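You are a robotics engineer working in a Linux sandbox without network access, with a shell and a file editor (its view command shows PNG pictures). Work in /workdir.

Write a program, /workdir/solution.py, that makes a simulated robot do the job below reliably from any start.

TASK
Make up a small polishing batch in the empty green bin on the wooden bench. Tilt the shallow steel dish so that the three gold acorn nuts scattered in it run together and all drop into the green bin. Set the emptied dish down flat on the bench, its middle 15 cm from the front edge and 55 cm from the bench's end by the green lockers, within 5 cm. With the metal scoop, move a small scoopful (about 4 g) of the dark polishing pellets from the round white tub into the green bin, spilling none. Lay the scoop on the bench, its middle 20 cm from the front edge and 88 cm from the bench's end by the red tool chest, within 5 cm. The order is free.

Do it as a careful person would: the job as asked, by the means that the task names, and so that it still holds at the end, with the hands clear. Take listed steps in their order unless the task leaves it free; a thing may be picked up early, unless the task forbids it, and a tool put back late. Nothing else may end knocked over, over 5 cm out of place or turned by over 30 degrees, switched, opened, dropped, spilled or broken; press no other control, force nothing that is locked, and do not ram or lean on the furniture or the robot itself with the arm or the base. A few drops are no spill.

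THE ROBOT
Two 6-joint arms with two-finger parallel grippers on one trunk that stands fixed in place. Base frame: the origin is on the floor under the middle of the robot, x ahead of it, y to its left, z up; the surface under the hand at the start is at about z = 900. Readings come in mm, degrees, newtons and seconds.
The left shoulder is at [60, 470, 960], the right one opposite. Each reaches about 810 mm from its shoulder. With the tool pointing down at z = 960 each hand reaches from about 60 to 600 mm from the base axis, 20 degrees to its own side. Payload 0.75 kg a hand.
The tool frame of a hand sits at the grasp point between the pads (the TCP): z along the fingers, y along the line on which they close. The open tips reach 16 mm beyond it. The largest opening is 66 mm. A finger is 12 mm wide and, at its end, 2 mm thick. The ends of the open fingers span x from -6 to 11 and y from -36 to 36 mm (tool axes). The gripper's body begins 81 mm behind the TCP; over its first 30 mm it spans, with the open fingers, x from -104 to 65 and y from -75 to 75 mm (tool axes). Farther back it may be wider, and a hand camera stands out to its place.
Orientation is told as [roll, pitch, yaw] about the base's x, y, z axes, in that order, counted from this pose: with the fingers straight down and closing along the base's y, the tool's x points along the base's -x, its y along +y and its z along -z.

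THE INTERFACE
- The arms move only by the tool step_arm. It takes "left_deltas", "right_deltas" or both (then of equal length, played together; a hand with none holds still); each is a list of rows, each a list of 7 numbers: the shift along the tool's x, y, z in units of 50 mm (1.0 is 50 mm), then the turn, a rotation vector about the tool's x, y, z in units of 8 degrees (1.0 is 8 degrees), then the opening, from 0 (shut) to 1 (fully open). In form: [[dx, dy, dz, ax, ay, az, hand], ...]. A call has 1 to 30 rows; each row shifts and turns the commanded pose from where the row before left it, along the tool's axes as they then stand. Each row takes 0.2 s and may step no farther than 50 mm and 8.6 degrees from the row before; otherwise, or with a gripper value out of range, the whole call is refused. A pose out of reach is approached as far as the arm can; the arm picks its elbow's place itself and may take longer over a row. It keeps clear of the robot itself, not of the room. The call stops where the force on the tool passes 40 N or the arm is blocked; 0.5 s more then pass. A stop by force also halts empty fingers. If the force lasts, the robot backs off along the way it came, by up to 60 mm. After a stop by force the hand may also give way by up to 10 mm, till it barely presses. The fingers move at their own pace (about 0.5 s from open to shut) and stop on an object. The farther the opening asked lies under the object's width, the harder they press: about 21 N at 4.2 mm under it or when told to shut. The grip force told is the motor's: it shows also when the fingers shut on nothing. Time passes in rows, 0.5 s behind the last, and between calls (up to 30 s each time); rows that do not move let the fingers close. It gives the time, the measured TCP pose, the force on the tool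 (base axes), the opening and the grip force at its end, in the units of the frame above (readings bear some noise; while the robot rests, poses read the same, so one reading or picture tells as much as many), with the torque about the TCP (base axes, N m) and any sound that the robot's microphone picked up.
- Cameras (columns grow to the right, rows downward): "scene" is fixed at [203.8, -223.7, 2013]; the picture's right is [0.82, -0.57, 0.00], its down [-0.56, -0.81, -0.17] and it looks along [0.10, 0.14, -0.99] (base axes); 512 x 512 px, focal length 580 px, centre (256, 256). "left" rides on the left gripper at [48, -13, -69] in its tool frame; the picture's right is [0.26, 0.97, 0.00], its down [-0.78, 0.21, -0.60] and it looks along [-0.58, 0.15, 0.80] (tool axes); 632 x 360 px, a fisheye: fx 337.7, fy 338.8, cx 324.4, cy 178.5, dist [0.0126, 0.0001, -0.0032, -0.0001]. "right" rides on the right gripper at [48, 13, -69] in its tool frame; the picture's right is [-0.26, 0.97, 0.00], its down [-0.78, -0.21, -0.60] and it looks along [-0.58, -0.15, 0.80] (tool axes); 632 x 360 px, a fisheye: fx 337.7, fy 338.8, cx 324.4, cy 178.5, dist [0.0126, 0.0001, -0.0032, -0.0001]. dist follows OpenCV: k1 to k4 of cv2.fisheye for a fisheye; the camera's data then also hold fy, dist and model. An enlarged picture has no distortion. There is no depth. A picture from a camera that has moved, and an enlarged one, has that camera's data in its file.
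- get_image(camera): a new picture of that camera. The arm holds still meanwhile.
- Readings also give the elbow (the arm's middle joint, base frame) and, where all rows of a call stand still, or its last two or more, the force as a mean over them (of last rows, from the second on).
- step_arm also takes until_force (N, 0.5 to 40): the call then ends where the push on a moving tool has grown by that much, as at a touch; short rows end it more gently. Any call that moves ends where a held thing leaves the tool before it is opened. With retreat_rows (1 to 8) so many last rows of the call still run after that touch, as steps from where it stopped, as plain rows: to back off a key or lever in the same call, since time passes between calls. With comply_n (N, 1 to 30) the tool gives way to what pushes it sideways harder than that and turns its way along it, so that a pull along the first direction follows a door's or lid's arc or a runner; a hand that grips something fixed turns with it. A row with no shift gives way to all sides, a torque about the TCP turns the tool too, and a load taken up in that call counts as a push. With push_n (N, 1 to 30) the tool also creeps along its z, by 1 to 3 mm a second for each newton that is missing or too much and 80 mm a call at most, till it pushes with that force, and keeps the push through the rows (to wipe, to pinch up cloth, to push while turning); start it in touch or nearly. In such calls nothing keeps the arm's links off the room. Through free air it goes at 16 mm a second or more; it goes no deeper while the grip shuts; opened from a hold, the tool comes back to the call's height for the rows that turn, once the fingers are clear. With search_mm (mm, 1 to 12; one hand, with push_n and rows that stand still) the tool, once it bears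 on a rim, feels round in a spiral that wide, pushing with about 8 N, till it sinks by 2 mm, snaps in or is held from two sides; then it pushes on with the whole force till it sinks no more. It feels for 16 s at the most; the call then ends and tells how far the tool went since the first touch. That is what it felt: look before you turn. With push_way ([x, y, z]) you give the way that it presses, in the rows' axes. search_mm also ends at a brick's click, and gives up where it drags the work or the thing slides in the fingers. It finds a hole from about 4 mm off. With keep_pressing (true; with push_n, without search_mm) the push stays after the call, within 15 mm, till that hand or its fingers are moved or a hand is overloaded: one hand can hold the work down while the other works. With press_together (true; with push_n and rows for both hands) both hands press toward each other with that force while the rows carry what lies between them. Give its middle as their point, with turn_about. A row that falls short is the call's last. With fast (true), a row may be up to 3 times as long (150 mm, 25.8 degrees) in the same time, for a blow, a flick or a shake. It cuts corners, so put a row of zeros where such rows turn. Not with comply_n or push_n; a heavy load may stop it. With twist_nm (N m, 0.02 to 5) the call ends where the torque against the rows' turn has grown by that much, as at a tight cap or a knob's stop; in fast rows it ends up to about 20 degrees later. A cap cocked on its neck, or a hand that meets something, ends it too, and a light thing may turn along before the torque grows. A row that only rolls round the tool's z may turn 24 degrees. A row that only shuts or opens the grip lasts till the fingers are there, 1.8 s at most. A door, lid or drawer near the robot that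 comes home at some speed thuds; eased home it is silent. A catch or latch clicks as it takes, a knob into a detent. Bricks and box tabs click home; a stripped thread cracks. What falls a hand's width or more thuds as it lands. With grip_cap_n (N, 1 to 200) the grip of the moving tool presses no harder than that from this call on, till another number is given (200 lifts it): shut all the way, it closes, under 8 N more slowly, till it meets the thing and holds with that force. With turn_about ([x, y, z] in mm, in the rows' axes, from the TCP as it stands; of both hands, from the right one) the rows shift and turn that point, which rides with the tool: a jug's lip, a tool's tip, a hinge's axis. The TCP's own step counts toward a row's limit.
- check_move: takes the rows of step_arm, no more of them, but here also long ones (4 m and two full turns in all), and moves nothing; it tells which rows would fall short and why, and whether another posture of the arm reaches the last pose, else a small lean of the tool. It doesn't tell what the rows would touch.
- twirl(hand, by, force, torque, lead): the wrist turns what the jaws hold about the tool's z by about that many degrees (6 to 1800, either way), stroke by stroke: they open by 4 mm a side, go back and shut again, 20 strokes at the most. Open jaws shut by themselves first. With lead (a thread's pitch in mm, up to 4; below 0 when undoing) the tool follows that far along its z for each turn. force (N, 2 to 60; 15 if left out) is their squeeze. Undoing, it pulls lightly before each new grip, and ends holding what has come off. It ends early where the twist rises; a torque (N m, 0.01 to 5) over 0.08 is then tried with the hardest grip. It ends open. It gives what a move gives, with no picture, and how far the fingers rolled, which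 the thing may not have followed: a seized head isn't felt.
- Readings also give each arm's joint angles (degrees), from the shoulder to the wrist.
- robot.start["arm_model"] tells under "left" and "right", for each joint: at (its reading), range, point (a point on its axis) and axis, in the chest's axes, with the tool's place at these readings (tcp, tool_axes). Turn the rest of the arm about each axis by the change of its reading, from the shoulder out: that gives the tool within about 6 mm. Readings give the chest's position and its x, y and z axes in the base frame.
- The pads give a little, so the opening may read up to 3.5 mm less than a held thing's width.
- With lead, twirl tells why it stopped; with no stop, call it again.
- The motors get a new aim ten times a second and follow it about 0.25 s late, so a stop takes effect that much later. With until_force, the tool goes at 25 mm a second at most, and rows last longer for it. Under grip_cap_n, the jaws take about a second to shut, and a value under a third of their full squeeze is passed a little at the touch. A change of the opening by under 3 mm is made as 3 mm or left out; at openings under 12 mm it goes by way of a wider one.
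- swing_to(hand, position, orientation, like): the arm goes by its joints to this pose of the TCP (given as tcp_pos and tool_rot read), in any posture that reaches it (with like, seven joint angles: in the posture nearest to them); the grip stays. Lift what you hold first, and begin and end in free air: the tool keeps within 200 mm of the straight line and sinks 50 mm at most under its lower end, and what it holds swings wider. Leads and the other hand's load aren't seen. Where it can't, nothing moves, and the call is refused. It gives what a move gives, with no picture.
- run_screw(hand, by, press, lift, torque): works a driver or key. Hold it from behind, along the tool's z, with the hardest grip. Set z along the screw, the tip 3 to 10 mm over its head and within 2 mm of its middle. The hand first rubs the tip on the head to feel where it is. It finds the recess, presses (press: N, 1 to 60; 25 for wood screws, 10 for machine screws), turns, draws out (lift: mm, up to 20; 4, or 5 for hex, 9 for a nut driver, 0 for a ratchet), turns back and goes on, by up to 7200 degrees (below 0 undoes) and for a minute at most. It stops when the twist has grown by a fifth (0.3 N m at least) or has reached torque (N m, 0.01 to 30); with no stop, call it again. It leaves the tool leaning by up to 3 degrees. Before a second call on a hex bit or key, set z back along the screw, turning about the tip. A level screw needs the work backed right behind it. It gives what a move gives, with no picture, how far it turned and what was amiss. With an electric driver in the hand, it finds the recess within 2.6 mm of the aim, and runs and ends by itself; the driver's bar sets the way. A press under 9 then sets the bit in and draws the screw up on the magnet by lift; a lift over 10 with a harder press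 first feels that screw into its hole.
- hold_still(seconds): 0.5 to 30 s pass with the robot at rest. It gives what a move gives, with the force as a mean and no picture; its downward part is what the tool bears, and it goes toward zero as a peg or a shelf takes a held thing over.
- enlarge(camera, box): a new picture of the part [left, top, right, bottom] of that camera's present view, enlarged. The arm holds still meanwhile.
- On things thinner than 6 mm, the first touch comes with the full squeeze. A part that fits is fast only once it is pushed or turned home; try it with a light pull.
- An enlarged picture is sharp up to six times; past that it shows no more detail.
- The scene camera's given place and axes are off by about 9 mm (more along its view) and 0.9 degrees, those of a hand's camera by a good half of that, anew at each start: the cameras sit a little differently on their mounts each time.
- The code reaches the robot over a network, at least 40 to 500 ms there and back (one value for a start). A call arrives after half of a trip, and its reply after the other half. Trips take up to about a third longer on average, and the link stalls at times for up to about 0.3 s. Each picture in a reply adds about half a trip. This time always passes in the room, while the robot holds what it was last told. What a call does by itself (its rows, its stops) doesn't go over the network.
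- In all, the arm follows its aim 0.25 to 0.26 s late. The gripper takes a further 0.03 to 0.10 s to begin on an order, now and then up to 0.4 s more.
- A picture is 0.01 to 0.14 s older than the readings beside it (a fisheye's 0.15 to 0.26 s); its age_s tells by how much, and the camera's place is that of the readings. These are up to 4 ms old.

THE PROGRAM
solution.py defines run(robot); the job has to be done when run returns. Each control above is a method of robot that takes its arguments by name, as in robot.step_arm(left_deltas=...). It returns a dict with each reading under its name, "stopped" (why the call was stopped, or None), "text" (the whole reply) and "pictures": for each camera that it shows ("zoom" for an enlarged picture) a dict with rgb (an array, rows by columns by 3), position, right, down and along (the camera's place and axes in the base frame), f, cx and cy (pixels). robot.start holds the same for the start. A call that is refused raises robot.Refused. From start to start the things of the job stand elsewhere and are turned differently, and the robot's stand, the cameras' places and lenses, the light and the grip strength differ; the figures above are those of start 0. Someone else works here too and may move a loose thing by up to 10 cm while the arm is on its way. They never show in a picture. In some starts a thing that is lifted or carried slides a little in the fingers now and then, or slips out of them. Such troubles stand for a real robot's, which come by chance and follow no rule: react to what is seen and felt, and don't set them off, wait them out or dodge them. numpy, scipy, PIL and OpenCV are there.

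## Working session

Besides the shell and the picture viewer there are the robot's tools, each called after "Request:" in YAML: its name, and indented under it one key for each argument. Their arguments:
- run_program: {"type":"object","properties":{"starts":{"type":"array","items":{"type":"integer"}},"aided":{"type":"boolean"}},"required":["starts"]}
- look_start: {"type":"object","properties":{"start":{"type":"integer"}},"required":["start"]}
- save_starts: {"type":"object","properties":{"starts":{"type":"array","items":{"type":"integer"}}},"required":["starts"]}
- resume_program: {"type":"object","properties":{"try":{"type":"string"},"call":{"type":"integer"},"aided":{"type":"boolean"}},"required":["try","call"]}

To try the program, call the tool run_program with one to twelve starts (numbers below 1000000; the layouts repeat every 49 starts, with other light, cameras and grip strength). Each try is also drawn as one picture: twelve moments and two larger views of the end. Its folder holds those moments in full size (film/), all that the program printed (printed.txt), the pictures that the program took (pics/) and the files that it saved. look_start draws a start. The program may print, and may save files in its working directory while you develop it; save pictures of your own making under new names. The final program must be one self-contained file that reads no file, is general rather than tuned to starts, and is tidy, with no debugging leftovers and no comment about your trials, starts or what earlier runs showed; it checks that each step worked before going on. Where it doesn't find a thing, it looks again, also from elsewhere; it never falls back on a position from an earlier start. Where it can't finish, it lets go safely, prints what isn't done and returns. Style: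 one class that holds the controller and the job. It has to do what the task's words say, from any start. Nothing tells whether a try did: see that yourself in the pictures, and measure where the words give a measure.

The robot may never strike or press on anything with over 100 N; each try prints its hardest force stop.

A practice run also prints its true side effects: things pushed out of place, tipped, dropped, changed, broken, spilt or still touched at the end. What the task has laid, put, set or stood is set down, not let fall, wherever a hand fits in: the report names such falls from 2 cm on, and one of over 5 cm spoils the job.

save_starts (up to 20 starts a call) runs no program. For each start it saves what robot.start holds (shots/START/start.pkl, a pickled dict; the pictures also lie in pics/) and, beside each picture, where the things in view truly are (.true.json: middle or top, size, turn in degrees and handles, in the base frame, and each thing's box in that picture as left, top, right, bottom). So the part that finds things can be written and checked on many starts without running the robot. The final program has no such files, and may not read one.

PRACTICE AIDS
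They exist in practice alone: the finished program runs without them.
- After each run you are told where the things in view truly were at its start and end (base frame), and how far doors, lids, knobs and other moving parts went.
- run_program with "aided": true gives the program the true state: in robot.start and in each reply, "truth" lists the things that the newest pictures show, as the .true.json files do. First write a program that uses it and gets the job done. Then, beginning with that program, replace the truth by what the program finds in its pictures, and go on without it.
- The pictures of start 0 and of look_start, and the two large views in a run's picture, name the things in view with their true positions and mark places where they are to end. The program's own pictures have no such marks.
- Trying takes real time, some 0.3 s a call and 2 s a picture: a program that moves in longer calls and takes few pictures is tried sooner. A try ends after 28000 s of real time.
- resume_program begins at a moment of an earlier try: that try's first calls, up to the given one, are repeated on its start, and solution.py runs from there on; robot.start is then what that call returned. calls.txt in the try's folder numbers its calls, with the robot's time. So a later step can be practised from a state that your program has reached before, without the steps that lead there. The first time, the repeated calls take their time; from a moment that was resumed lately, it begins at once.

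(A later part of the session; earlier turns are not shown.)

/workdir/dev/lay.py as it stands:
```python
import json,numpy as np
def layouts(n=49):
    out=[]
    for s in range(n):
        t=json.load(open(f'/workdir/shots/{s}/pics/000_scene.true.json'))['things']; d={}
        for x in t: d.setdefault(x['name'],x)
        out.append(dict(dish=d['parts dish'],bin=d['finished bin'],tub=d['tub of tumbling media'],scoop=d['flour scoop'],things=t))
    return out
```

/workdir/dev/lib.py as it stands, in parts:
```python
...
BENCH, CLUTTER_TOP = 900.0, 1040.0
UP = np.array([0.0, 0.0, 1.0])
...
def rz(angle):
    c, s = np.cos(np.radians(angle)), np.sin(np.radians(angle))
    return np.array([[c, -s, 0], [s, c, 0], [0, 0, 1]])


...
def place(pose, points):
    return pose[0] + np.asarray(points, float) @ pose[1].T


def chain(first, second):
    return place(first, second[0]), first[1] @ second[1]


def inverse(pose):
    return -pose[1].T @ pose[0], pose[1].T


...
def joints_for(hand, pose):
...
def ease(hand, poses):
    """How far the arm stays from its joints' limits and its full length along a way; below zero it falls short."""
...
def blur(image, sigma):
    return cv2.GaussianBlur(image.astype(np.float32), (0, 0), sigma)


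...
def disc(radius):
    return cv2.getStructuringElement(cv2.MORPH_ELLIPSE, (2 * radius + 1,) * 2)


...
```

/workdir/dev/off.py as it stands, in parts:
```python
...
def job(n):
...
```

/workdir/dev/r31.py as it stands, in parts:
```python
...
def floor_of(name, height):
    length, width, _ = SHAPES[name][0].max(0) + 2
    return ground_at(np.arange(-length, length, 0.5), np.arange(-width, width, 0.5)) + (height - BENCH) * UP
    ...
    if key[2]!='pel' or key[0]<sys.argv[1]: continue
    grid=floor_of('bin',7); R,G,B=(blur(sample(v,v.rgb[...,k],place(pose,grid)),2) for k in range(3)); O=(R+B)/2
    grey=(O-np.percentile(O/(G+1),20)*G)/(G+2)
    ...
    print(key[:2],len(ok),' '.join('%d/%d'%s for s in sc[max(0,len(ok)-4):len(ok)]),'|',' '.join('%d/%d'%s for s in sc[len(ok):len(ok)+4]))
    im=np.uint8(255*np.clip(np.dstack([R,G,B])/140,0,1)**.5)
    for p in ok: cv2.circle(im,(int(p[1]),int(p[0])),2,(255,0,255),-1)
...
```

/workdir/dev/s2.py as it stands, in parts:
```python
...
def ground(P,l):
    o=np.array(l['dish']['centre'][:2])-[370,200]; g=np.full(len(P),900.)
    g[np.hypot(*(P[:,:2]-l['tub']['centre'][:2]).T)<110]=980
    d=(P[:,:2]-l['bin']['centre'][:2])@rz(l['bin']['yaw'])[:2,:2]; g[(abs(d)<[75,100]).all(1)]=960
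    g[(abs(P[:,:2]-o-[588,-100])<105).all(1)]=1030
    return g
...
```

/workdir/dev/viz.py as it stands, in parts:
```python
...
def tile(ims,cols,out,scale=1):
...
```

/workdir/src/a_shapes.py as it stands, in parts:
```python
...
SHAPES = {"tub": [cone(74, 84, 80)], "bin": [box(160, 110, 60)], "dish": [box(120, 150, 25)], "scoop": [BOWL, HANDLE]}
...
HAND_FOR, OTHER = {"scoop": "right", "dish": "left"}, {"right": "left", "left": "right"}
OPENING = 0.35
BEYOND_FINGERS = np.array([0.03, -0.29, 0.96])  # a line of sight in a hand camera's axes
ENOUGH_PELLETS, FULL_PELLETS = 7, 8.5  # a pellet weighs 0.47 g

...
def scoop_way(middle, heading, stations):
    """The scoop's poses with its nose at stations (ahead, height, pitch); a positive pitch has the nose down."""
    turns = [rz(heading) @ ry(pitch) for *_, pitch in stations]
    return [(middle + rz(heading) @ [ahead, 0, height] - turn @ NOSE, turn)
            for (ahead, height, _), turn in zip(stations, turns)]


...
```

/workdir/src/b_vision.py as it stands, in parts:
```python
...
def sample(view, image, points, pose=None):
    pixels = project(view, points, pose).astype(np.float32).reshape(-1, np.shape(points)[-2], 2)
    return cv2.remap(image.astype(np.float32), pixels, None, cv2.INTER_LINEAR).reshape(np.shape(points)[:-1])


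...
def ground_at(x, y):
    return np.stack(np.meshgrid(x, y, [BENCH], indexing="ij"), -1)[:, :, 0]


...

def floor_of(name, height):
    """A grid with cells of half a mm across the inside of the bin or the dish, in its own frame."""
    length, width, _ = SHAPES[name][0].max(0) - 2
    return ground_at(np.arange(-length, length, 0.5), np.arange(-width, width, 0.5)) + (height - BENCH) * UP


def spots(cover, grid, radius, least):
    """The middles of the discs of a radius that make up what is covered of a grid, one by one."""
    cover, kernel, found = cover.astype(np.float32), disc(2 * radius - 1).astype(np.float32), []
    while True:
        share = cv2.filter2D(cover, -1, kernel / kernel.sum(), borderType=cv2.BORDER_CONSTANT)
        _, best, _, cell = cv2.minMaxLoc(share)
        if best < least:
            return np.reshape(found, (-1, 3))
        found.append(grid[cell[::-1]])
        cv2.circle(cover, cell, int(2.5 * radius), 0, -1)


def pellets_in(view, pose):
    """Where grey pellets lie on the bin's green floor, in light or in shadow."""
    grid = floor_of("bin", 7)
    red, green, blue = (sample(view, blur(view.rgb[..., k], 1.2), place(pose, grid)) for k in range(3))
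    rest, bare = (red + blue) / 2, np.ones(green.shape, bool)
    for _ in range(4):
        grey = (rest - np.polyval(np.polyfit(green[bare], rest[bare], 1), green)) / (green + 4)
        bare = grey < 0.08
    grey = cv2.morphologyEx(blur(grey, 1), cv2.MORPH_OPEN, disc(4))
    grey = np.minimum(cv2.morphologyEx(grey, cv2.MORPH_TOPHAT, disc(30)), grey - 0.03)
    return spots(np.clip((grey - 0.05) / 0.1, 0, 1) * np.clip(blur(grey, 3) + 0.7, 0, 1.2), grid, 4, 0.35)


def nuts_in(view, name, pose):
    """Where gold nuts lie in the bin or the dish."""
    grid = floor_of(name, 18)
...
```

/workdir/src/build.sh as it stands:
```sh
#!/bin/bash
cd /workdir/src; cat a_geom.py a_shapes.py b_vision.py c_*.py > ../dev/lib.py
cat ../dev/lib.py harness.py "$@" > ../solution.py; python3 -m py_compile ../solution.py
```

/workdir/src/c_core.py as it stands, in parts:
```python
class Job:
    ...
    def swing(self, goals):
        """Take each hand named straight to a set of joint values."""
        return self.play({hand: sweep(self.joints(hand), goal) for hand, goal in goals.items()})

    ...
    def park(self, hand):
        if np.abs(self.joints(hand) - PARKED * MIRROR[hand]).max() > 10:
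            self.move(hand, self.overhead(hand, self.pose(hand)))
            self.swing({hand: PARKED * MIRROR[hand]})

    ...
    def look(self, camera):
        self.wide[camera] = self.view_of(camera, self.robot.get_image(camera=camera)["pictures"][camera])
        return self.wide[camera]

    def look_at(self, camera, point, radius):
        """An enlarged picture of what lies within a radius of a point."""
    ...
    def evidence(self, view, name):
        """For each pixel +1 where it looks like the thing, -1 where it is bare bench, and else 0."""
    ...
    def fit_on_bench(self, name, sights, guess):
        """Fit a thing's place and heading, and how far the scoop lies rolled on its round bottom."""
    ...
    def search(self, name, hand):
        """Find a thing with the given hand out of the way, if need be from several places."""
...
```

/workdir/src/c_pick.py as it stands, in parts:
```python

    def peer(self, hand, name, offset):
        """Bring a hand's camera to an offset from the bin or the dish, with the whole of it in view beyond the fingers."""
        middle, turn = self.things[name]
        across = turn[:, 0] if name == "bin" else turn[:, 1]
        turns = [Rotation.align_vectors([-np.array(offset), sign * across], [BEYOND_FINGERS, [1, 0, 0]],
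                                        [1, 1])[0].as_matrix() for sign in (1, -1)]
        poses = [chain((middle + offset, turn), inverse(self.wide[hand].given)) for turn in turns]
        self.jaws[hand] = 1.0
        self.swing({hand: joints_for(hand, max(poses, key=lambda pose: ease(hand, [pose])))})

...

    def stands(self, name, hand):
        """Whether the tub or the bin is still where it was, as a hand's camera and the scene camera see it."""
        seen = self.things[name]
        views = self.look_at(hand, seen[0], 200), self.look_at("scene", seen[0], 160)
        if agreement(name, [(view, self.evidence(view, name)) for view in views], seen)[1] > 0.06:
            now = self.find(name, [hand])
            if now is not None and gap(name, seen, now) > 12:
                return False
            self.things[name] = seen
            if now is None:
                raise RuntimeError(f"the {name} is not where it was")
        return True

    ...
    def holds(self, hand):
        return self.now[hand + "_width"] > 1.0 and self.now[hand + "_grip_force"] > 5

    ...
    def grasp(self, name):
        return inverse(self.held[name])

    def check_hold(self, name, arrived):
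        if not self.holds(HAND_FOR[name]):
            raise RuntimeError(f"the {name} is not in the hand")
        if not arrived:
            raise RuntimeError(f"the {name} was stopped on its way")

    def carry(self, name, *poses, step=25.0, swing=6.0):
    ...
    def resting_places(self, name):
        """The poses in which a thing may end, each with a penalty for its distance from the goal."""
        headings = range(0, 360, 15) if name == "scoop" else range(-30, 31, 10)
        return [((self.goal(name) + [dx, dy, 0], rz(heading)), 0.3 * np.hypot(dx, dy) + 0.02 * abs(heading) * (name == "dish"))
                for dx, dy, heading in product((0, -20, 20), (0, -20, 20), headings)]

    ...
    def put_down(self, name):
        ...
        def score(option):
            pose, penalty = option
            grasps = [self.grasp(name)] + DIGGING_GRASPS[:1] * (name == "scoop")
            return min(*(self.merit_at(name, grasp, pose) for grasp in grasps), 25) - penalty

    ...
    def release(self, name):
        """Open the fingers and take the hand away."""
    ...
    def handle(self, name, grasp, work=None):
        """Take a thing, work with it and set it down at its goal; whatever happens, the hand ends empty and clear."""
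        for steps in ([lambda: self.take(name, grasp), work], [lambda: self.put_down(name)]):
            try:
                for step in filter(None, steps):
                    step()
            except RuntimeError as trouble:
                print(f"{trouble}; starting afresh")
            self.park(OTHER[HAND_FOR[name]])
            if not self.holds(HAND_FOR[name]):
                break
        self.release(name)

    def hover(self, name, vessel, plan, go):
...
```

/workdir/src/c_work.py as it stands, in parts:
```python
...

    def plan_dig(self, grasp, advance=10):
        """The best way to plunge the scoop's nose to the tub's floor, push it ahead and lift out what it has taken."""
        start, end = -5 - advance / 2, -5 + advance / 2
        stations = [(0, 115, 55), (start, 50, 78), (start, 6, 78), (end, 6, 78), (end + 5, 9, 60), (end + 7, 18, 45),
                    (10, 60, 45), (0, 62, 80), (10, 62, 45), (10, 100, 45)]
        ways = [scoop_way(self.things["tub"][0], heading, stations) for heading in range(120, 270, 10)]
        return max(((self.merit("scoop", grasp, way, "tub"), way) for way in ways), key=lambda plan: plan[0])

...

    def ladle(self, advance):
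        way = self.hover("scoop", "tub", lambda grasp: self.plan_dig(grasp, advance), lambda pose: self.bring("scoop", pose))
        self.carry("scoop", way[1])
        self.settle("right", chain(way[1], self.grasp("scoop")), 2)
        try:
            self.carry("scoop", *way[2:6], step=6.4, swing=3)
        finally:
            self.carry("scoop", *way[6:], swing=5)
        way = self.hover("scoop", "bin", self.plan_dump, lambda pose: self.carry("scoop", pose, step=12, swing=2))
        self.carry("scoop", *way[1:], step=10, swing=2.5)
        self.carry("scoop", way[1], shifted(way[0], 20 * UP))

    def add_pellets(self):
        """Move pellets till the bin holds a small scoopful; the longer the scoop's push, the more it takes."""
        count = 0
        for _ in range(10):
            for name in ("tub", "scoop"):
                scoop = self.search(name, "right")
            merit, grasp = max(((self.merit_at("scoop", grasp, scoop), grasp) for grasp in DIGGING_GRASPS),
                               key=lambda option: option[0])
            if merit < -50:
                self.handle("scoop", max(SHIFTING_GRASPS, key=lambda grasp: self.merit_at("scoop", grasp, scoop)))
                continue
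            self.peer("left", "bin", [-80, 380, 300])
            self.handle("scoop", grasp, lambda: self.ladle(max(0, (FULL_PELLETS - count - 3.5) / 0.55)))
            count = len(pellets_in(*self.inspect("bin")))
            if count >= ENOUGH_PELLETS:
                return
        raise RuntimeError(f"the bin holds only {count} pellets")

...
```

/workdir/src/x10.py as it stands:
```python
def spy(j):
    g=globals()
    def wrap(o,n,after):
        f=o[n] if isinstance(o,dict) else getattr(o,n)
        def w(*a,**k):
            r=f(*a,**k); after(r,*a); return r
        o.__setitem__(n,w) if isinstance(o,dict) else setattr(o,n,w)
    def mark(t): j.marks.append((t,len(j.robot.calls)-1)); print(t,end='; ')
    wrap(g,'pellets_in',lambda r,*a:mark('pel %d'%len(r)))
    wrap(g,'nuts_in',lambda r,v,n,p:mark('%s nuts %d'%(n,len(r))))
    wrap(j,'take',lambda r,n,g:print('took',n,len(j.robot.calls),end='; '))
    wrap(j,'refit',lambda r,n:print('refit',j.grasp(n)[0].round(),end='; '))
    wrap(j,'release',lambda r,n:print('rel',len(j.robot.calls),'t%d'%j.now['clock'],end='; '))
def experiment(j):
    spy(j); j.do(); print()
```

View /workdir/dev/m.png

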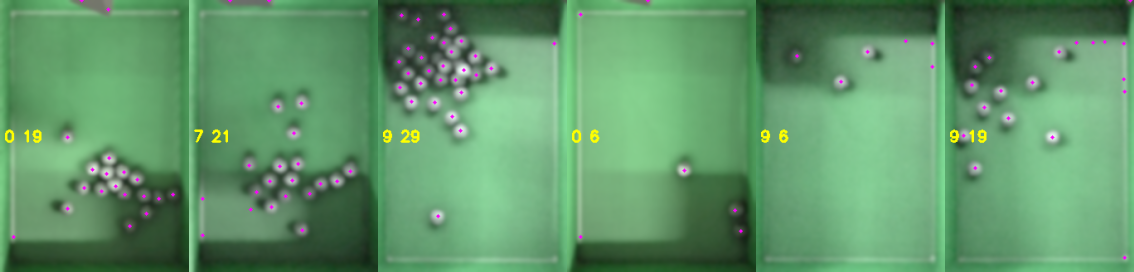

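```bash
cd /workdir/dev; python3 - <<'E'
s=open('r31.py').read()
a=s.index("    core="); b=s.index("    im=np.uint8")
s=s[:a]+'''    F=blur(grey+.25*np.log(O+2),float(sys.argv[2]))
    (xx,xy),(_,yy)=(np.gradient(g) for g in np.gradient(F))
    blob=-100*((xx+yy)/2+np.hypot((xx-yy)/2,xy)); core=blur(grey,2)
    pk=(blob==cv2.dilate(blob,disc(10)))&(blob>.03)&(core>.1)
    c=np.argwhere(pk); sc=sorted([(round(100*blob[tuple(p)]),round(100*core[tuple(p)])) for p in c],key=lambda a:-a[0]*a[1])
    ok=[p for p in c if core[tuple(p)]*blob[tuple(p)]>float(sys.argv[3])]
    print(key[:2],len(ok),' '.join('%d/%d'%s for s in sc[max(0,len(ok)-4):len(ok)]),'|',' '.join('%d/%d'%s for s in sc[len(ok):len(ok)+4]))
'''+s[b:]
s=s.replace(".max(0) + 2",".max(0)")
open('r31.py','w').write(s)
E
python3 r31.py 0 3 .06; python3 r31.py 0 4 .04; cat > p8.py <<'E'
from off import *
j=job(0); j.look('left'); j.look('right')
for b in ([299,-39],[370,30],[430,33],[493,-39],[493,103],[430,-39],[560,-39]):
    middle=np.array([*b,900.]); out=[]
    for off in([-15,25,300],[-40,50,300],[-60,70,300],[-60,70,260],[-80,100,280]):
        e=[]
        for yaw in(-15,15):
            across=rz(yaw)[:,0]
            turns = [Rotation.align_vectors([-np.array(off), sign * across], [BEYOND_FINGERS, [1, 0, 0]],[np.inf, 1])[0].as_matrix() for sign in (1, -1)]
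            e.append(max(ease('left',[chain((middle + off, turn), inverse(j.wide['left'].given))]) for turn in turns))
        out.append(round(min(e)))
    print(b,out)
E
python3 p8.py
```

```text
('023_start0', 115) 21 91/22 94/17 92/15 29/45 | 11/19 7/14 6/16 5/17
('023_start7', 114) 20 78/24 88/20 47/30 95/13 | 14/25 15/21 16/16 11/13
('023_start9', 113) 31 62/32 58/24 95/14 63/17 | 11/11 5/14 7/10 3/18
('026_start0', 81) 6 93/26 102/21 91/20 80/15 | 8/14 4/16 4/14 4/14
('026_start9', 92) 6 100/28 113/19 89/13 53/18 | 8/11 5/17 7/12 4/18
('026_start9', 142) 14 88/32 96/19 59/18 65/10 | 7/19 10/13 6/19 9/11
('023_start0', 115) 21 62/23 21/47 49/18 52/15 | 9/19 8/11 5/16 4/14
('023_start7', 114) 20 54/24 45/20 26/30 56/13 | 11/25 14/16 9/24 8/13
('023_start9', 113) 31 47/24 29/34 46/19 51/13 | 11/14 3/11
('026_start0', 81) 6 71/26 60/22 57/21 47/15 | 6/10 3/14
('026_start9', 92) 6 81/29 59/19 41/20 51/12 | 4/16 3/16 4/10 3/12
('026_start9', 142) 14 72/29 48/20 45/21 44/10 | 34/10 4/19 6/12 6/11
[299, -39] [16, 14, 11, 8, 11]
[370, 30] [30, 30, 30, 31, 30]
[430, 33] [13, 37, 38, 36, 32]
[493, -39] [-67, -23, 12, 38, 36]
[493, 103] [3, 38, 47, 41, 38]
[430, -39] [-28, 15, 30, 31, 32]
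[560, -39] [-112, -67, -32, -8, 24]
```

```bash
cd /workdir/dev; sed -i 's/F=blur(grey+.25\*np.log(O+2),float(sys.argv\[2\]))/F=blur(cv2.morphologyEx(grey+.25*np.log(O+2),cv2.MORPH_OPEN,disc(4)),float(sys.argv[2]))/; s/core=blur(grey,2)/core=blur(cv2.morphologyEx(grey,cv2.MORPH_OPEN,disc(4)),2)/; s/blur(sample(v,v.rgb\[...,k\],place(pose,grid)),2)/blur(sample(v,v.rgb[...,k],place(pose,grid)),1.3)/' r31.py; python3 r31.py 0 4 .04;python3 r31.py 0 3 .06
```

```text
('023_start0', 115) 19 61/30 68/23 29/47 35/15 | 8/13 8/11 4/15 4/13
('023_start7', 114) 17 81/44 76/38 66/38 30/17 | 16/15 20/10 9/17 10/14
('023_start9', 113) 30 52/29 31/32 42/20 35/15 | 13/13
('026_start0', 81) 4 126/47 77/28 67/23 32/14 | 27/13 4/14
('026_start9', 92) 4 104/44 76/43 73/25 38/19 | 4/16 4/16
('026_start9', 142) 12 77/44 72/27 68/26 39/20 | 22/11 4/18 7/10 6/11
('023_start0', 115) 19 87/29 42/46 80/23 61/14 | 11/13 8/11 6/13 6/12
('023_start7', 114) 17 115/39 103/35 88/37 51/16 | 22/14 18/15 12/17 12/14
('023_start9', 113) 30 82/24 82/23 59/19 50/13 | 13/13 4/12
('026_start0', 81) 4 150/43 108/27 85/22 55/13 | 46/12 5/14 4/11 4/11
('026_start9', 92) 4 130/42 90/42 89/24 52/16 | 8/12 8/11 3/18 3/14
('026_start9', 142) 12 98/38 100/26 86/27 57/16 | 40/11 11/10 10/11 9/12
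```

```bash
cd /workdir/src; python3 - <<'E'
s=open('b_vision.py').read()
a=s.index("def floor_of(")
s=s[:a]+'''def floor_of(name, height):
    """A grid with cells of half a mm across the bin or the dish, in its own frame."""
    length, width, _ = SHAPES[name][0].max(0) - 1
    return ground_at(np.arange(-length, length, 0.5), np.arange(-width, width, 0.5)) + (height - BENCH) * UP


def pellets_in(view, pose):
    """Where pellets lie on the bin's floor: each is a round spot, greyer and lighter than its ground."""
    grid = floor_of("bin", 7)
    red, green, blue = (blur(sample(view, view.rgb[..., k], place(pose, grid)), 1.3) for k in range(3))
    rest = (red + blue) / 2
    grey = (rest - np.percentile(rest / (green + 1), 20) * green) / (green + 2)
    grey, spot = (cv2.morphologyEx(image, cv2.MORPH_OPEN, disc(4)) for image in (grey, grey + np.log(rest + 2) / 4))
    (xx, xy), (_, yy) = map(np.gradient, np.gradient(blur(spot, 3)))
    roundness = -100 * ((xx + yy) / 2 + np.hypot((xx - yy) / 2, xy))
    covered = blur(green - rest, 2) < 0.65 * np.median(green - rest)
    return grid[(roundness == cv2.dilate(roundness, disc(10))) & (roundness > 0.3) & (blur(grey, 2) > 0.15) & covered]


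def nuts_in(view, name, pose):
    """Where nuts lie in the bin or the dish; they mirror their surroundings, but with little blue."""
    grid, found = floor_of(name, 18), []
    red, blue = (blur(sample(view, view.rgb[..., k], place(pose, grid)), 1.5) for k in (0, 2))
    warm = np.log((red + 4) / (blue + 4))
    gold = cv2.morphologyEx((warm > np.median(warm) + 0.45).astype(np.float32), cv2.MORPH_CLOSE, disc(6))
    while True:
        share = cv2.filter2D(gold, -1, disc(28) / disc(28).sum(), borderType=cv2.BORDER_CONSTANT)
        _, best, _, cell = cv2.minMaxLoc(share)
        if best < 0.4:
            return np.reshape(found, (-1, 3))
        found.append(grid[cell[::-1]])
        cv2.circle(gold, cell, 38, 0, -1)
'''
open('b_vision.py','w').write(s)
s=open('c_pick.py').read()
a=s.index("    def peer("); b=s.index("    def stands(")
s=s[:a]+'''    def peer(self, hand, name, *offsets):
        """Bring a hand's camera to the first offset from a thing that it reaches, to see it beyond the fingers."""
        middle, turn = self.things[name]
        across, poses = turn[:, 1 if name == "dish" else 0], []
        for offset, sign in product(np.array(offsets), (1, -1)):
            aimed = Rotation.align_vectors([-offset, sign * across], [BEYOND_FINGERS, [1, 0, 0]], [np.inf, 1])[0]
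            poses.append(chain((middle + offset, aimed.as_matrix()), inverse(self.wide[hand].given)))
        self.jaws[hand] = 1.0
        self.swing({hand: joints_for(hand, max(poses, key=lambda pose: min(ease(hand, [pose]), 8)))})

    def inspect(self, name):
        """A close picture from above of the bin or the dish, and its pose in that picture."""
        self.search(name, "left")
        self.peer("left", name, [-15, 20, 320], [-40, 45, 310], [-60, 70, 290], [-80, 100, 280])
        view = self.look_at("left", self.things[name][0], 85)
        pose, confirmed, denied = self.fit_on_bench(name, [(view, self.evidence(view, name))], self.things[name])
        self.park("left")
        if confirmed < 0.35 or denied > 0.15:
            raise RuntimeError(f"the {name} was not seen from above")
        return view, pose

'''+s[b:]
open('c_pick.py','w').write(s)
s=open('a_shapes.py').read()
s=s.replace("[0.03, -0.29, 0.96]","[0.05, -0.3, 0.95]")
open('a_shapes.py','w').write(s)
E
./build.sh; cd ../dev; cat > r32.py <<'E'
from replay import *
import sys
db=pickle.load(open('cnt.pkl','rb')); ims=[]; kind=sys.argv[2] if len(sys.argv)>2 else 'pel'
for key,(v,wood,pose) in db.items():
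    if key[2]!=kind or not key[0].startswith(tuple(sys.argv[1].split(','))): continue
    P=pellets_in(v,pose) if kind=='pel' else nuts_in(v,'bin',pose)
    grid=floor_of('bin',7 if kind=='pel' else 18); im=np.dstack([sample(v,v.rgb[...,k],place(pose,grid)) for k in range(3)])
    im=np.uint8(255*np.clip(im/140,0,1)**.5)
    for p in P: cv2.circle(im,tuple(int(a) for a in 2*(p-grid[0,0])[1::-1]),2,(255,0,255),-1)
    cv2.putText(im,'%s: %d'%(key[0][9:],len(P)),(5,170),0,.6,(255,255,0),2); ims.append(im)
tile(ims,min(len(ims),12),'m.png',.73)
E
python3 r32.py 02 nuts; cp m.png m2.png; python3 r32.py 02; python3 -c "
import cv2,numpy as np
cv2.imwrite('m.png',np.hstack([cv2.imread('m.png'),cv2.imread('m2.png')]))"
```

```text
(no output)
```

View /workdir/dev/m.png

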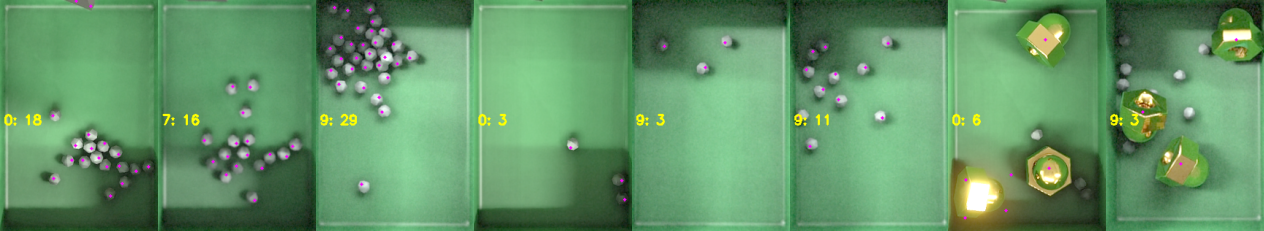

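```bash
cd /workdir/src; rm ../dev/m.png; python3 - <<'E'
s=open('c_work.py').read()
a=s.index("    def plan_dig("); b=s.index("        ways = [scoop_way(self.things[\"tub\"]")
s=s[:a]+'''    def plan_dig(self, grasp, push=10):
        """The best way to plunge the scoop's nose to the tub's floor, push it ahead and lift out what it has taken."""
        stations = [(0, 115, 55), (-10, 50, 78), (-10, 6, 78), (0.6 * push - 10, 6, 78), (0.9 * push - 10, 9, 60),
                    (push - 10, 18, 45), (5, 60, 45), (0, 62, 76), (5, 62, 45), (5, 100, 45)]
'''+s[b:]
s=s.replace("def ladle(self, advance):","def ladle(self, push):").replace("self.plan_dig(grasp, advance)","self.plan_dig(grasp, push)")
s=s.replace("        count = 0\n        for _ in range(10):","        count, extra = 0, 0\n        for _ in range(12):")
s=s.replace('''lambda: self.ladle(max(0, (FULL_PELLETS - count - 3.5) / 0.55)))
            count = len(pellets_in(*self.inspect("bin")))
''','''lambda: self.ladle(max(17 - 2.7 * count, 1) + extra))
            before, count = count, len(pellets_in(*self.inspect("bin")))
            extra = 0 if count > before else min(extra + 1.5, 6)
''')
open('c_work.py','w').write(s)
s=open('a_shapes.py').read()
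s=s.replace("ENOUGH_PELLETS, FULL_PELLETS = 7, 8.5","ENOUGH_PELLETS = 7")
open('a_shapes.py','w').write(s)
s=open('c_pick.py').read()
s=s.replace('''            self.park(OTHER[HAND_FOR[name]])
            if not self.holds(HAND_FOR[name]):
                break
        self.release(name)
''','''            if not self.holds(HAND_FOR[name]):
                break
        self.release(name)
        self.park(OTHER[HAND_FOR[name]])
''')
s=s.replace("range(-30, 31, 10)","(0, -10, 10, -20, 20)").replace(''' + 0.02 * abs(heading) * (name == "dish"))''',")")
s=s.replace("for grasp in grasps), 25) - penalty","for grasp in grasps), 20) - penalty")
open('c_pick.py','w').write(s)
s=open('x10.py').read()
s=s.replace("def experiment","""    wrap(j,'stands',lambda r,n,h:(j.look(OTHER[h]),r or print('MOVED',n,end='; ')))
    f=j.ladle
    def ladle(p): print('push %.0f'%p,end=' '); f(p)
    j.ladle=ladle
def experiment""").replace("    wrap(j,'take',lambda r,n,g:print('took',n,len(j.robot.calls),end='; '))\n","").replace("    wrap(j,'refit',lambda r,n:print('refit',j.grasp(n)[0].round(),end='; '))\n","").replace("print('rel',len(j.robot.calls),'t%d'%j.now['clock'],end='; ')","print('#%d'%len(j.robot.calls),end=' ')")
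open('x10.py','w').write(s)
E
./build.sh x10.py
```

```text
(no output)
```

Request:
run_program:
  starts: [6,7,16,24,33,48]
  aided: true

```text
start 6: the program ran to its end; ended at 628 s after 357 calls; force stops 9, the hardest at 50 N; side effects: none; picture: runs/029_start6/film.png
truly, at the start (base frame, mm): parts dish middle [470.0, 250.0, 912.0], turned 0.0 degrees; finished bin middle [470.0, 80.0, 930.0], turned 90.0 degrees; tarnished acorn nut middle [440.0, 270.0, 919.0], turned 0.0 degrees; tarnished acorn nut middle [470.0, 225.0, 919.0], turned 0.0 degrees; tarnished acorn nut middle [500.0, 270.0, 919.0], turned 0.0 degrees; main bench top top [730.0, -150.0, 900.0], turned -90.0 degrees; flour scoop middle [532.0, -316.0, 921.0], turned 179.0 degrees; tub of tumbling media middle [479.0, -96.0, 940.0], turned -79.0 degrees; idle screw middle [649.0, -300.0, 970.0], turned to 0.0 degrees (shut 0.0, open 180.0); bearing drawer middle [490.0, -394.0, 767.0], slid to 0.0 (shut 0.0, open 304.0); used spark plug middle [690.0, 470.0, 944.0], turned 0.0 degrees; sooty spark plug middle [690.0, 430.0, 944.0], turned 0.0 degrees; new spark plug middle [690.0, 510.0, 944.0], turned 0.0 degrees; relay drawer middle [490.0, 583.0, 767.0], slid to 0.0 (shut 0.0, open 304.0)
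truly, at the end (base frame, mm): parts dish middle [485.0, 355.0, 912.0], turned 21.0 degrees; finished bin middle [464.0, 43.0, 930.0], turned 88.0 degrees; tarnished acorn nut middle [450.0, 363.0, 919.0], turned 21.0 degrees; tarnished acorn nut middle [494.0, 331.0, 919.0], turned 20.0 degrees; tarnished acorn nut middle [506.0, 384.0, 919.0], turned 21.0 degrees; main bench top top [730.0, -150.0, 900.0], turned -90.0 degrees; flour scoop middle [525.0, -316.0, 921.0], turned -180.0 degrees; tub of tumbling media middle [479.0, -96.0, 940.0], turned -79.0 degrees
truly, parts that move: idle screw turns from 0 (shut) to 180 (open) degrees: 0 at the start, 0 to 0 on the way, 0 at the end; bearing drawer slides from 0 (shut) to 304 (open) mm: 0 at the start, 0 to 0 on the way, 0 at the end; relay drawer slides from 0 (shut) to 304 (open) mm: 0 at the start, 0 to 0 on the way, 0 at the end; choke knob slides from 0 (shut) to 15 (open) mm: -0 at the start, -0 to -0 on the way, -0 at the end; fuse drawer slides from 0 (shut) to 304 (open) mm: 0 at the start, 0 to 0 on the way, 0 at the end; voltage dial turns from 0 (shut) to 180 (open) degrees: 0 at the start, 0 to 0 on the way, 0 at the end; supply switch turns from 0 (shut) to 50 (open) degrees: -0 at the start, -0 to -0 on the way, -0 at the end; cell test button slides from 0 (shut) to 5 (open) mm: -0 at the start, -0 to -0 on the way, -0 at the end
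push 17 #81 pel 4; push 6 #133 pel 3; push 10 #186 pel 9; dish nuts 3; MOVED bin; the bin is not where it was; starting afresh
#240 dish nuts 3; the dish has been moved; starting afresh
#264 dish nuts 0; bin nuts 0; Not done: the nuts (not all three nuts are seen in the bin)
STOP 285 stopped in row 3 (left hand): the force on the tool passed its limit at 45 N (the readings
STOP 287 stopped in row 7 (left hand): the force on the tool passed its limit at 43 N (the readings
STOP 289 stopped in row 3 (left hand): the force on the tool passed its limit at 46 N (the readings
STOP 291 stopped in row 3 (left hand): the force on the tool passed its limit at 50 N (the readings
the dish is not in the hand; starting afresh
#297 STOP 305 stopped in row 7 (left hand): the force on the tool passed its limit at 44 N (the readings
STOP 308 stopped in row 8 (left hand): the force on the tool passed its limit at 48 N (the readings
the fingers met something at the dish; starting afresh
#312 STOP 323 stopped in row 11 (left hand): the force on the tool passed its limit at 42 N (the reading
the fingers met something at the dish; starting afresh
#327 STOP 338 stopped in row 5 (left hand): the force on the tool passed its limit at 40 N (the readings
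the fingers met something at the dish; starting afresh
#342 STOP 353 stopped in row 12 (left hand): the force on the tool passed its limit at 44 N (the reading
the fingers met something at the dish; starting afresh
#357 Not done: the dish's place (the dish is not at its goal)

start 7: the program ran to its end; ended at 457 s after 207 calls; force stops 0; side effects: none; picture: runs/029_start7/film.png
truly, at the start (base frame, mm): parts dish middle [420.0, 200.0, 912.0], turned 0.0 degrees; finished bin middle [420.0, 30.0, 930.0], turned 90.0 degrees; tarnished acorn nut middle [390.0, 220.0, 919.0], turned 0.0 degrees; tarnished acorn nut middle [420.0, 175.0, 919.0], turned 0.0 degrees; tarnished acorn nut middle [450.0, 220.0, 919.0], turned 0.0 degrees; main bench top top [680.0, -200.0, 900.0], turned -90.0 degrees; flour scoop middle [374.0, -342.0, 921.0], turned -141.0 degrees; tub of tumbling media middle [349.0, -127.0, 940.0], turned -88.0 degrees; idle screw middle [599.0, -350.0, 970.0], turned to 0.0 degrees (shut 0.0, open 180.0); carburettor top middle [650.0, -350.0, 1025.0], turned -90.0 degrees; new spark plug middle [640.0, 460.0, 944.0], turned 0.0 degrees; used spark plug middle [640.0, 420.0, 944.0], turned 0.0 degrees; sooty spark plug middle [640.0, 380.0, 944.0], turned 0.0 degrees; horn fuse middle [650.0, -514.0, 937.0], turned -90.0 degrees; bearing drawer middle [440.0, -444.0, 767.0], slid to 0.0 (shut 0.0, open 304.0); choke knob middle [678.0, -388.0, 998.0], slid to -0.0 (shut 0.0, open 15.0)
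truly, at the end (base frame, mm): parts dish middle [437.0, 298.0, 912.0], turned 19.0 degrees; finished bin middle [417.0, 28.0, 930.0], turned 90.0 degrees; tarnished acorn nut middle [383.0, 10.0, 917.0], turned 61.0 degrees; tarnished acorn nut middle [359.0, 47.0, 919.0], turned -23.0 degrees; tarnished acorn nut middle [418.0, 20.0, 917.0], turned 13.0 degrees; main bench top top [680.0, -200.0, 900.0], turned -90.0 degrees; flour scoop middle [482.0, -359.0, 921.0], turned -150.0 degrees; tub of tumbling media middle [349.0, -127.0, 940.0], turned -87.0 degrees
truly, parts that move: idle screw turns from 0 (shut) to 180 (open) degrees: 0 at the start, 0 to 0 on the way, 0 at the end; bearing drawer slides from 0 (shut) to 304 (open) mm: 0 at the start, 0 to 0 on the way, 0 at the end; choke knob slides from 0 (shut) to 15 (open) mm: -0 at the start, -0 to -0 on the way, -0 at the end; relay drawer slides from 0 (shut) to 304 (open) mm: 0 at the start, 0 to 0 on the way, 0 at the end; fuse drawer slides from 0 (shut) to 304 (open) mm: 0 at the start, 0 to 0 on the way, 0 at the end; supply switch turns from 0 (shut) to 50 (open) degrees: -0 at the start, -0 to -0 on the way, -0 at the end
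the scoop has been moved; starting afresh
#53 pel 1; push 14 #97 pel 6; push 1 STOP 141 stopped in row 3 (right hand): the force on the tool changed by as much as was asked; the 
#145 pel 8; dish nuts 3; #191 dish nuts 0; bin nuts 3;

start 16: the program ran to its end; ended at 382 s after 217 calls; force stops 0; side effects: none; picture: runs/029_start16/film.png
truly, at the start (base frame, mm): parts dish middle [470.0, 150.0, 912.0], turned 0.0 degrees; finished bin middle [429.0, -19.0, 930.0], turned 95.0 degrees; tarnished acorn nut middle [440.0, 170.0, 919.0], turned 0.0 degrees; tarnished acorn nut middle [470.0, 125.0, 919.0], turned 0.0 degrees; tarnished acorn nut middle [500.0, 170.0, 919.0], turned 0.0 degrees; main bench top top [730.0, -250.0, 900.0], turned -90.0 degrees; flour scoop middle [573.0, -457.0, 921.0], turned 86.0 degrees; tub of tumbling media middle [470.0, -190.0, 940.0], turned 0.0 degrees; relay drawer middle [490.0, 483.0, 767.0], slid to 0.0 (shut 0.0, open 304.0); hex bolt middle [630.0, 650.0, 924.0], turned 17.0 degrees
truly, at the end (base frame, mm): parts dish middle [480.0, 248.0, 912.0], turned 10.0 degrees; finished bin middle [430.0, -19.0, 930.0], turned 95.0 degrees; tarnished acorn nut middle [487.0, -34.0, 917.0], turned -151.0 degrees; tarnished acorn nut middle [404.0, 14.0, 917.0], turned -149.0 degrees; tarnished acorn nut middle [444.0, -98.0, 915.0], turned 178.0 degrees; main bench top top [730.0, -250.0, 900.0], turned -90.0 degrees; flour scoop middle [531.0, -426.0, 921.0], turned 60.0 degrees; tub of tumbling media middle [470.0, -190.0, 940.0], turned 0.0 degrees
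truly, parts that move: relay drawer slides from 0 (shut) to 304 (open) mm: 0 at the start, 0 to 0 on the way, 0 at the end; idle screw turns from 0 (shut) to 180 (open) degrees: 0 at the start, 0 to 0 on the way, 0 at the end; bearing drawer slides from 0 (shut) to 304 (open) mm: 0 at the start, 0 to 0 on the way, 0 at the end; choke knob slides from 0 (shut) to 15 (open) mm: -0 at the start, -0 to -0 on the way, -0 at the end; fuse drawer slides from 0 (shut) to 304 (open) mm: 0 at the start, 0 to 0 on the way, 0 at the end; voltage dial turns from 0 (shut) to 180 (open) degrees: 0 at the start, 0 to 0 on the way, 0 at the end; supply switch turns from 0 (shut) to 50 (open) degrees: -0 at the start, -0 to -0 on the way, -0 at the end
the scoop has been moved; starting afresh
#52 the scoop has been moved; starting afresh
#68 STOP 85 stopped in row 4 (right hand): the held thing left the tool; the commanded pose is now the
the scoop is not in the hand; starting afresh
#89 push 17 STOP 127 stopped in row 3 (right hand): the force on the tool changed by as much as was asked; the 
#132 pel 7; dish nuts 3; the dish is not in the hand; starting afresh
#163 dish nuts 3; STOP 197 stopped in row 3 (left hand): the force on the tool changed by as much as was asked; the c
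#201 dish nuts 0; bin nuts 2; Not done: the nuts (not all three nuts are seen in the bin)

start 24: the program ran to its end; ended at 477 s after 236 calls; force stops 0; side effects: none; picture: runs/029_start24/film.png
truly, at the start (base frame, mm): parts dish middle [420.0, 200.0, 912.0], turned 0.0 degrees; finished bin middle [381.0, 39.0, 930.0], turned 94.0 degrees; tarnished acorn nut middle [390.0, 220.0, 919.0], turned 0.0 degrees; tarnished acorn nut middle [420.0, 175.0, 919.0], turned 0.0 degrees; tarnished acorn nut middle [450.0, 220.0, 919.0], turned 0.0 degrees; main bench top top [680.0, -200.0, 900.0], turned -90.0 degrees; flour scoop middle [400.0, -432.0, 921.0], turned -174.0 degrees; tub of tumbling media middle [430.0, -153.0, 940.0], turned 87.0 degrees; idle screw middle [599.0, -350.0, 970.0], turned to 0.0 degrees (shut 0.0, open 180.0); carburettor top middle [650.0, -350.0, 1025.0], turned -90.0 degrees; new spark plug middle [640.0, 460.0, 944.0], turned 0.0 degrees; used spark plug middle [640.0, 420.0, 944.0], turned 0.0 degrees; sooty spark plug middle [640.0, 380.0, 944.0], turned 0.0 degrees; horn fuse middle [650.0, -514.0, 937.0], turned -90.0 degrees; bearing drawer middle [440.0, -444.0, 767.0], slid to 0.0 (shut 0.0, open 304.0); choke knob middle [678.0, -388.0, 998.0], slid to -0.0 (shut 0.0, open 15.0)
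truly, at the end (base frame, mm): parts dish middle [424.0, 291.0, 912.0], turned 20.0 degrees; finished bin middle [374.0, 35.0, 930.0], turned 94.0 degrees; tarnished acorn nut middle [326.0, 21.0, 921.0], turned -136.0 degrees; tarnished acorn nut middle [354.0, 45.0, 919.0], turned -20.0 degrees; tarnished acorn nut middle [418.0, 22.0, 917.0], turned 99.0 degrees; main bench top top [680.0, -200.0, 900.0], turned -90.0 degrees; flour scoop middle [483.0, -366.0, 921.0], turned -149.0 degrees; tub of tumbling media middle [430.0, -153.0, 940.0], turned 87.0 degrees
truly, parts that move: idle screw turns from 0 (shut) to 180 (open) degrees: 0 at the start, 0 to 0 on the way, 0 at the end; bearing drawer slides from 0 (shut) to 304 (open) mm: 0 at the start, 0 to 0 on the way, 0 at the end; choke knob slides from 0 (shut) to 15 (open) mm: -0 at the start, -0 to -0 on the way, -0 at the end; relay drawer slides from 0 (shut) to 304 (open) mm: 0 at the start, 0 to 0 on the way, 0 at the end; voltage dial turns from 0 (shut) to 180 (open) degrees: 0 at the start, 0 to 0 on the way, 0 at the end; fuse drawer slides from 0 (shut) to 304 (open) mm: 0 at the start, 0 to 0 on the way, 0 at the end; supply switch turns from 0 (shut) to 50 (open) degrees: -0 at the start, -0 to -0 on the way, -0 at the end
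push 17 #80 pel 1; push 14 STOP 122 stopped in row 3 (right hand): the force on the tool changed by as much as was asked; the 
#126 pel 6; push 1 #176 pel 8; dish nuts 3; STOP 216 stopped in row 3 (left hand): the force on the tool changed by as much as was asked; the c
#220 dish nuts 0; bin nuts 3;

start 33: the program ran to its end; ended at 1197 s after 552 calls; force stops 0; side effects: none; picture: runs/029_start33/film.png
truly, at the start (base frame, mm): parts dish middle [470.0, 200.0, 912.0], turned 0.0 degrees; finished bin middle [470.0, 30.0, 930.0], turned 90.0 degrees; tarnished acorn nut middle [440.0, 220.0, 919.0], turned 0.0 degrees; tarnished acorn nut middle [470.0, 175.0, 919.0], turned 0.0 degrees; tarnished acorn nut middle [500.0, 220.0, 919.0], turned 0.0 degrees; main bench top top [730.0, -200.0, 900.0], turned -90.0 degrees; flour scoop middle [456.0, -397.0, 921.0], turned 99.0 degrees; tub of tumbling media middle [475.0, -123.0, 940.0], turned 180.0 degrees; idle screw middle [649.0, -350.0, 970.0], turned to 0.0 degrees (shut 0.0, open 180.0); bearing drawer middle [490.0, -444.0, 767.0], slid to 0.0 (shut 0.0, open 304.0); carburettor top middle [700.0, -350.0, 1025.0], turned -90.0 degrees; relay drawer middle [490.0, 533.0, 767.0], slid to 0.0 (shut 0.0, open 304.0); new spark plug middle [690.0, 460.0, 944.0], turned 0.0 degrees
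truly, at the end (base frame, mm): parts dish middle [469.0, 295.0, 912.0], turned 20.0 degrees; finished bin middle [466.0, 26.0, 930.0], turned 89.0 degrees; tarnished acorn nut middle [459.0, -2.0, 917.0], turned 77.0 degrees; tarnished acorn nut middle [424.0, -3.0, 917.0], turned -104.0 degrees; tarnished acorn nut middle [498.0, -3.0, 917.0], turned 25.0 degrees; main bench top top [730.0, -200.0, 900.0], turned -90.0 degrees; flour scoop middle [516.0, -366.0, 921.0], turned 180.0 degrees; tub of tumbling media middle [475.0, -123.0, 940.0], turned 180.0 degrees
truly, parts that move: idle screw turns from 0 (shut) to 180 (open) degrees: 0 at the start, 0 to 0 on the way, 0 at the end; bearing drawer slides from 0 (shut) to 304 (open) mm: 0 at the start, 0 to 0 on the way, 0 at the end; relay drawer slides from 0 (shut) to 304 (open) mm: 0 at the start, 0 to 0 on the way, 0 at the end; choke knob slides from 0 (shut) to 15 (open) mm: -0 at the start, -0 to -0 on the way, -0 at the end; fuse drawer slides from 0 (shut) to 304 (open) mm: 0 at the start, 0 to 0 on the way, 0 at the end; voltage dial turns from 0 (shut) to 180 (open) degrees: 0 at the start, 0 to 0 on the way, 0 at the end; supply switch turns from 0 (shut) to 50 (open) degrees: -0 at the start, -0 to -0 on the way, -0 at the end
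STOP 59 stopped in row 4 (right hand): the force on the tool changed by as much as was asked; the 
#63 push 17 #107 pel 2; push 12 #154 pel 5; push 4 #205 pel 5; push 5 #251 pel 5; push 6 #298 pel 5; push 8 #348 pel 5; push 10 #397 pel 5; push 10 #448 pel 6; push 1 #493 pel 8; dish nuts 3; #536 dish nuts 0; bin nuts 3;

start 48: the program ran to its end; ended at 1310 s after 744 calls; force stops 15, the hardest at 54 N; side effects: spilled 11 ml or g; spilled 11 ml, and the words allow no drop; something was spilt; picture: runs/029_start48/film.png
truly, at the start (base frame, mm): parts dish middle [470.0, 250.0, 912.0], turned 0.0 degrees; finished bin middle [470.0, 80.0, 930.0], turned 90.0 degrees; tarnished acorn nut middle [440.0, 270.0, 919.0], turned 0.0 degrees; tarnished acorn nut middle [470.0, 225.0, 919.0], turned 0.0 degrees; tarnished acorn nut middle [500.0, 270.0, 919.0], turned 0.0 degrees; main bench top top [730.0, -150.0, 900.0], turned -90.0 degrees; flour scoop middle [438.0, -337.0, 921.0], turned 41.0 degrees; tub of tumbling media middle [405.0, -88.0, 940.0], turned -93.0 degrees; idle screw middle [649.0, -300.0, 970.0], turned to 0.0 degrees (shut 0.0, open 180.0); bearing drawer middle [490.0, -394.0, 767.0], slid to 0.0 (shut 0.0, open 304.0); used spark plug middle [690.0, 470.0, 944.0], turned 0.0 degrees; sooty spark plug middle [690.0, 430.0, 944.0], turned 0.0 degrees; new spark plug middle [690.0, 510.0, 944.0], turned 0.0 degrees; relay drawer middle [490.0, 583.0, 767.0], slid to 0.0 (shut 0.0, open 304.0)
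truly, at the end (base frame, mm): parts dish middle [464.0, 204.0, 912.0], turned 1.0 degrees; finished bin middle [452.0, 43.0, 930.0], turned 85.0 degrees; tarnished acorn nut middle [441.0, 223.0, 919.0], turned -1.0 degrees; tarnished acorn nut middle [446.0, 174.0, 919.0], turned -6.0 degrees; tarnished acorn nut middle [499.0, 225.0, 919.0], turned 1.0 degrees; main bench top top [730.0, -150.0, 900.0], turned -90.0 degrees; flour scoop middle [527.0, -310.0, 921.0], turned -150.0 degrees; tub of tumbling media middle [405.0, -91.0, 940.0], turned -93.0 degrees
truly, parts that move: idle screw turns from 0 (shut) to 180 (open) degrees: 0 at the start, 0 to 0 on the way, 0 at the end; bearing drawer slides from 0 (shut) to 304 (open) mm: 0 at the start, 0 to 0 on the way, 0 at the end; relay drawer slides from 0 (shut) to 304 (open) mm: 0 at the start, 0 to 0 on the way, 0 at the end; choke knob slides from 0 (shut) to 15 (open) mm: -0 at the start, -0 to -0 on the way, -0 at the end; fuse drawer slides from 0 (shut) to 304 (open) mm: 0 at the start, 0 to 0 on the way, 0 at the end; supply switch turns from 0 (shut) to 50 (open) degrees: -0 at the start, -0 to -0 on the way, -0 at the end; voltage dial turns from 0 (shut) to 180 (open) degrees: 0 at the start, 0 to 0 on the way, 0 at the end; cell test button slides from 0 (shut) to 5 (open) mm: -0 at the start, -0 to -0 on the way, -0 at the end
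w 3 (right hand): the force on the tool changed by as much as was asked; the 
#448 pel 1; push 16 the bin is not where it was; starting afresh
STOP 495 stopped in row 5 (right hand): the force on the tool changed by as much as was asked; the 
#499 pel 1; push 17 the bin is not where it was; starting afresh
STOP 551 stopped in row 3 (right hand): the force on the tool changed by as much as was asked; the 
#555 pel 1; push 19 the bin is not where it was; starting afresh
STOP 606 stopped in row 3 (right hand): the force on the tool changed by as much as was asked; the 
#610 pel 2; Not done: the pellets (the bin holds only 2 pellets)
dish nuts 3; the dish has been moved; starting afresh
#636 dish nuts 0; bin nuts 0; Not done: the nuts (not all three nuts are seen in the bin)
STOP 656 stopped in row 7 (left hand): the force on the tool passed its limit at 43 N (the readings
STOP 659 stopped in row 4 (left hand): the force on the tool passed its limit at 48 N (the readings
STOP 661 stopped in row 3 (left hand): the force on the tool passed its limit at 47 N (the readings
STOP 663 stopped in row 4 (left hand): the force on the tool passed its limit at 54 N (the readings
the dish is not in the hand; starting afresh
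#669 STOP 679 stopped in row 7 (left hand): the force on the tool passed its limit at 40 N (the readings
STOP 681 stopped in row 7 (left hand): the force on the tool passed its limit at 46 N (the readings
STOP 683 stopped in row 7 (left hand): the force on the tool passed its limit at 40 N (the readings
the dish is not in the hand; starting afresh
#689 STOP 699 stopped in row 7 (left hand): the force on the tool passed its limit at 45 N (the readings
STOP 701 stopped in row 7 (left hand): the force on the tool passed its limit at 40 N (the readings
STOP 703 stopped in row 7 (left hand): the force on the tool passed its limit at 45 N (the readings
the dish is not in the hand; starting afresh
#709 STOP 718 stopped in row 7 (left hand): the force on the tool passed its limit at 42 N (the readings
STOP 721 stopped in row 4 (left hand): the force on the tool passed its limit at 40 N (the readings
STOP 723 stopped in row 7 (left hand): the force on the tool passed its limit at 46 N (the readings
the dish is not in the hand; starting afresh
#729 STOP 740 stopped in row 8 (left hand): the force on the tool passed its limit at 47 N (the readings
the fingers met something at the dish; starting afresh
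#744 Not done: the dish's place (the dish is not at its goal)
```

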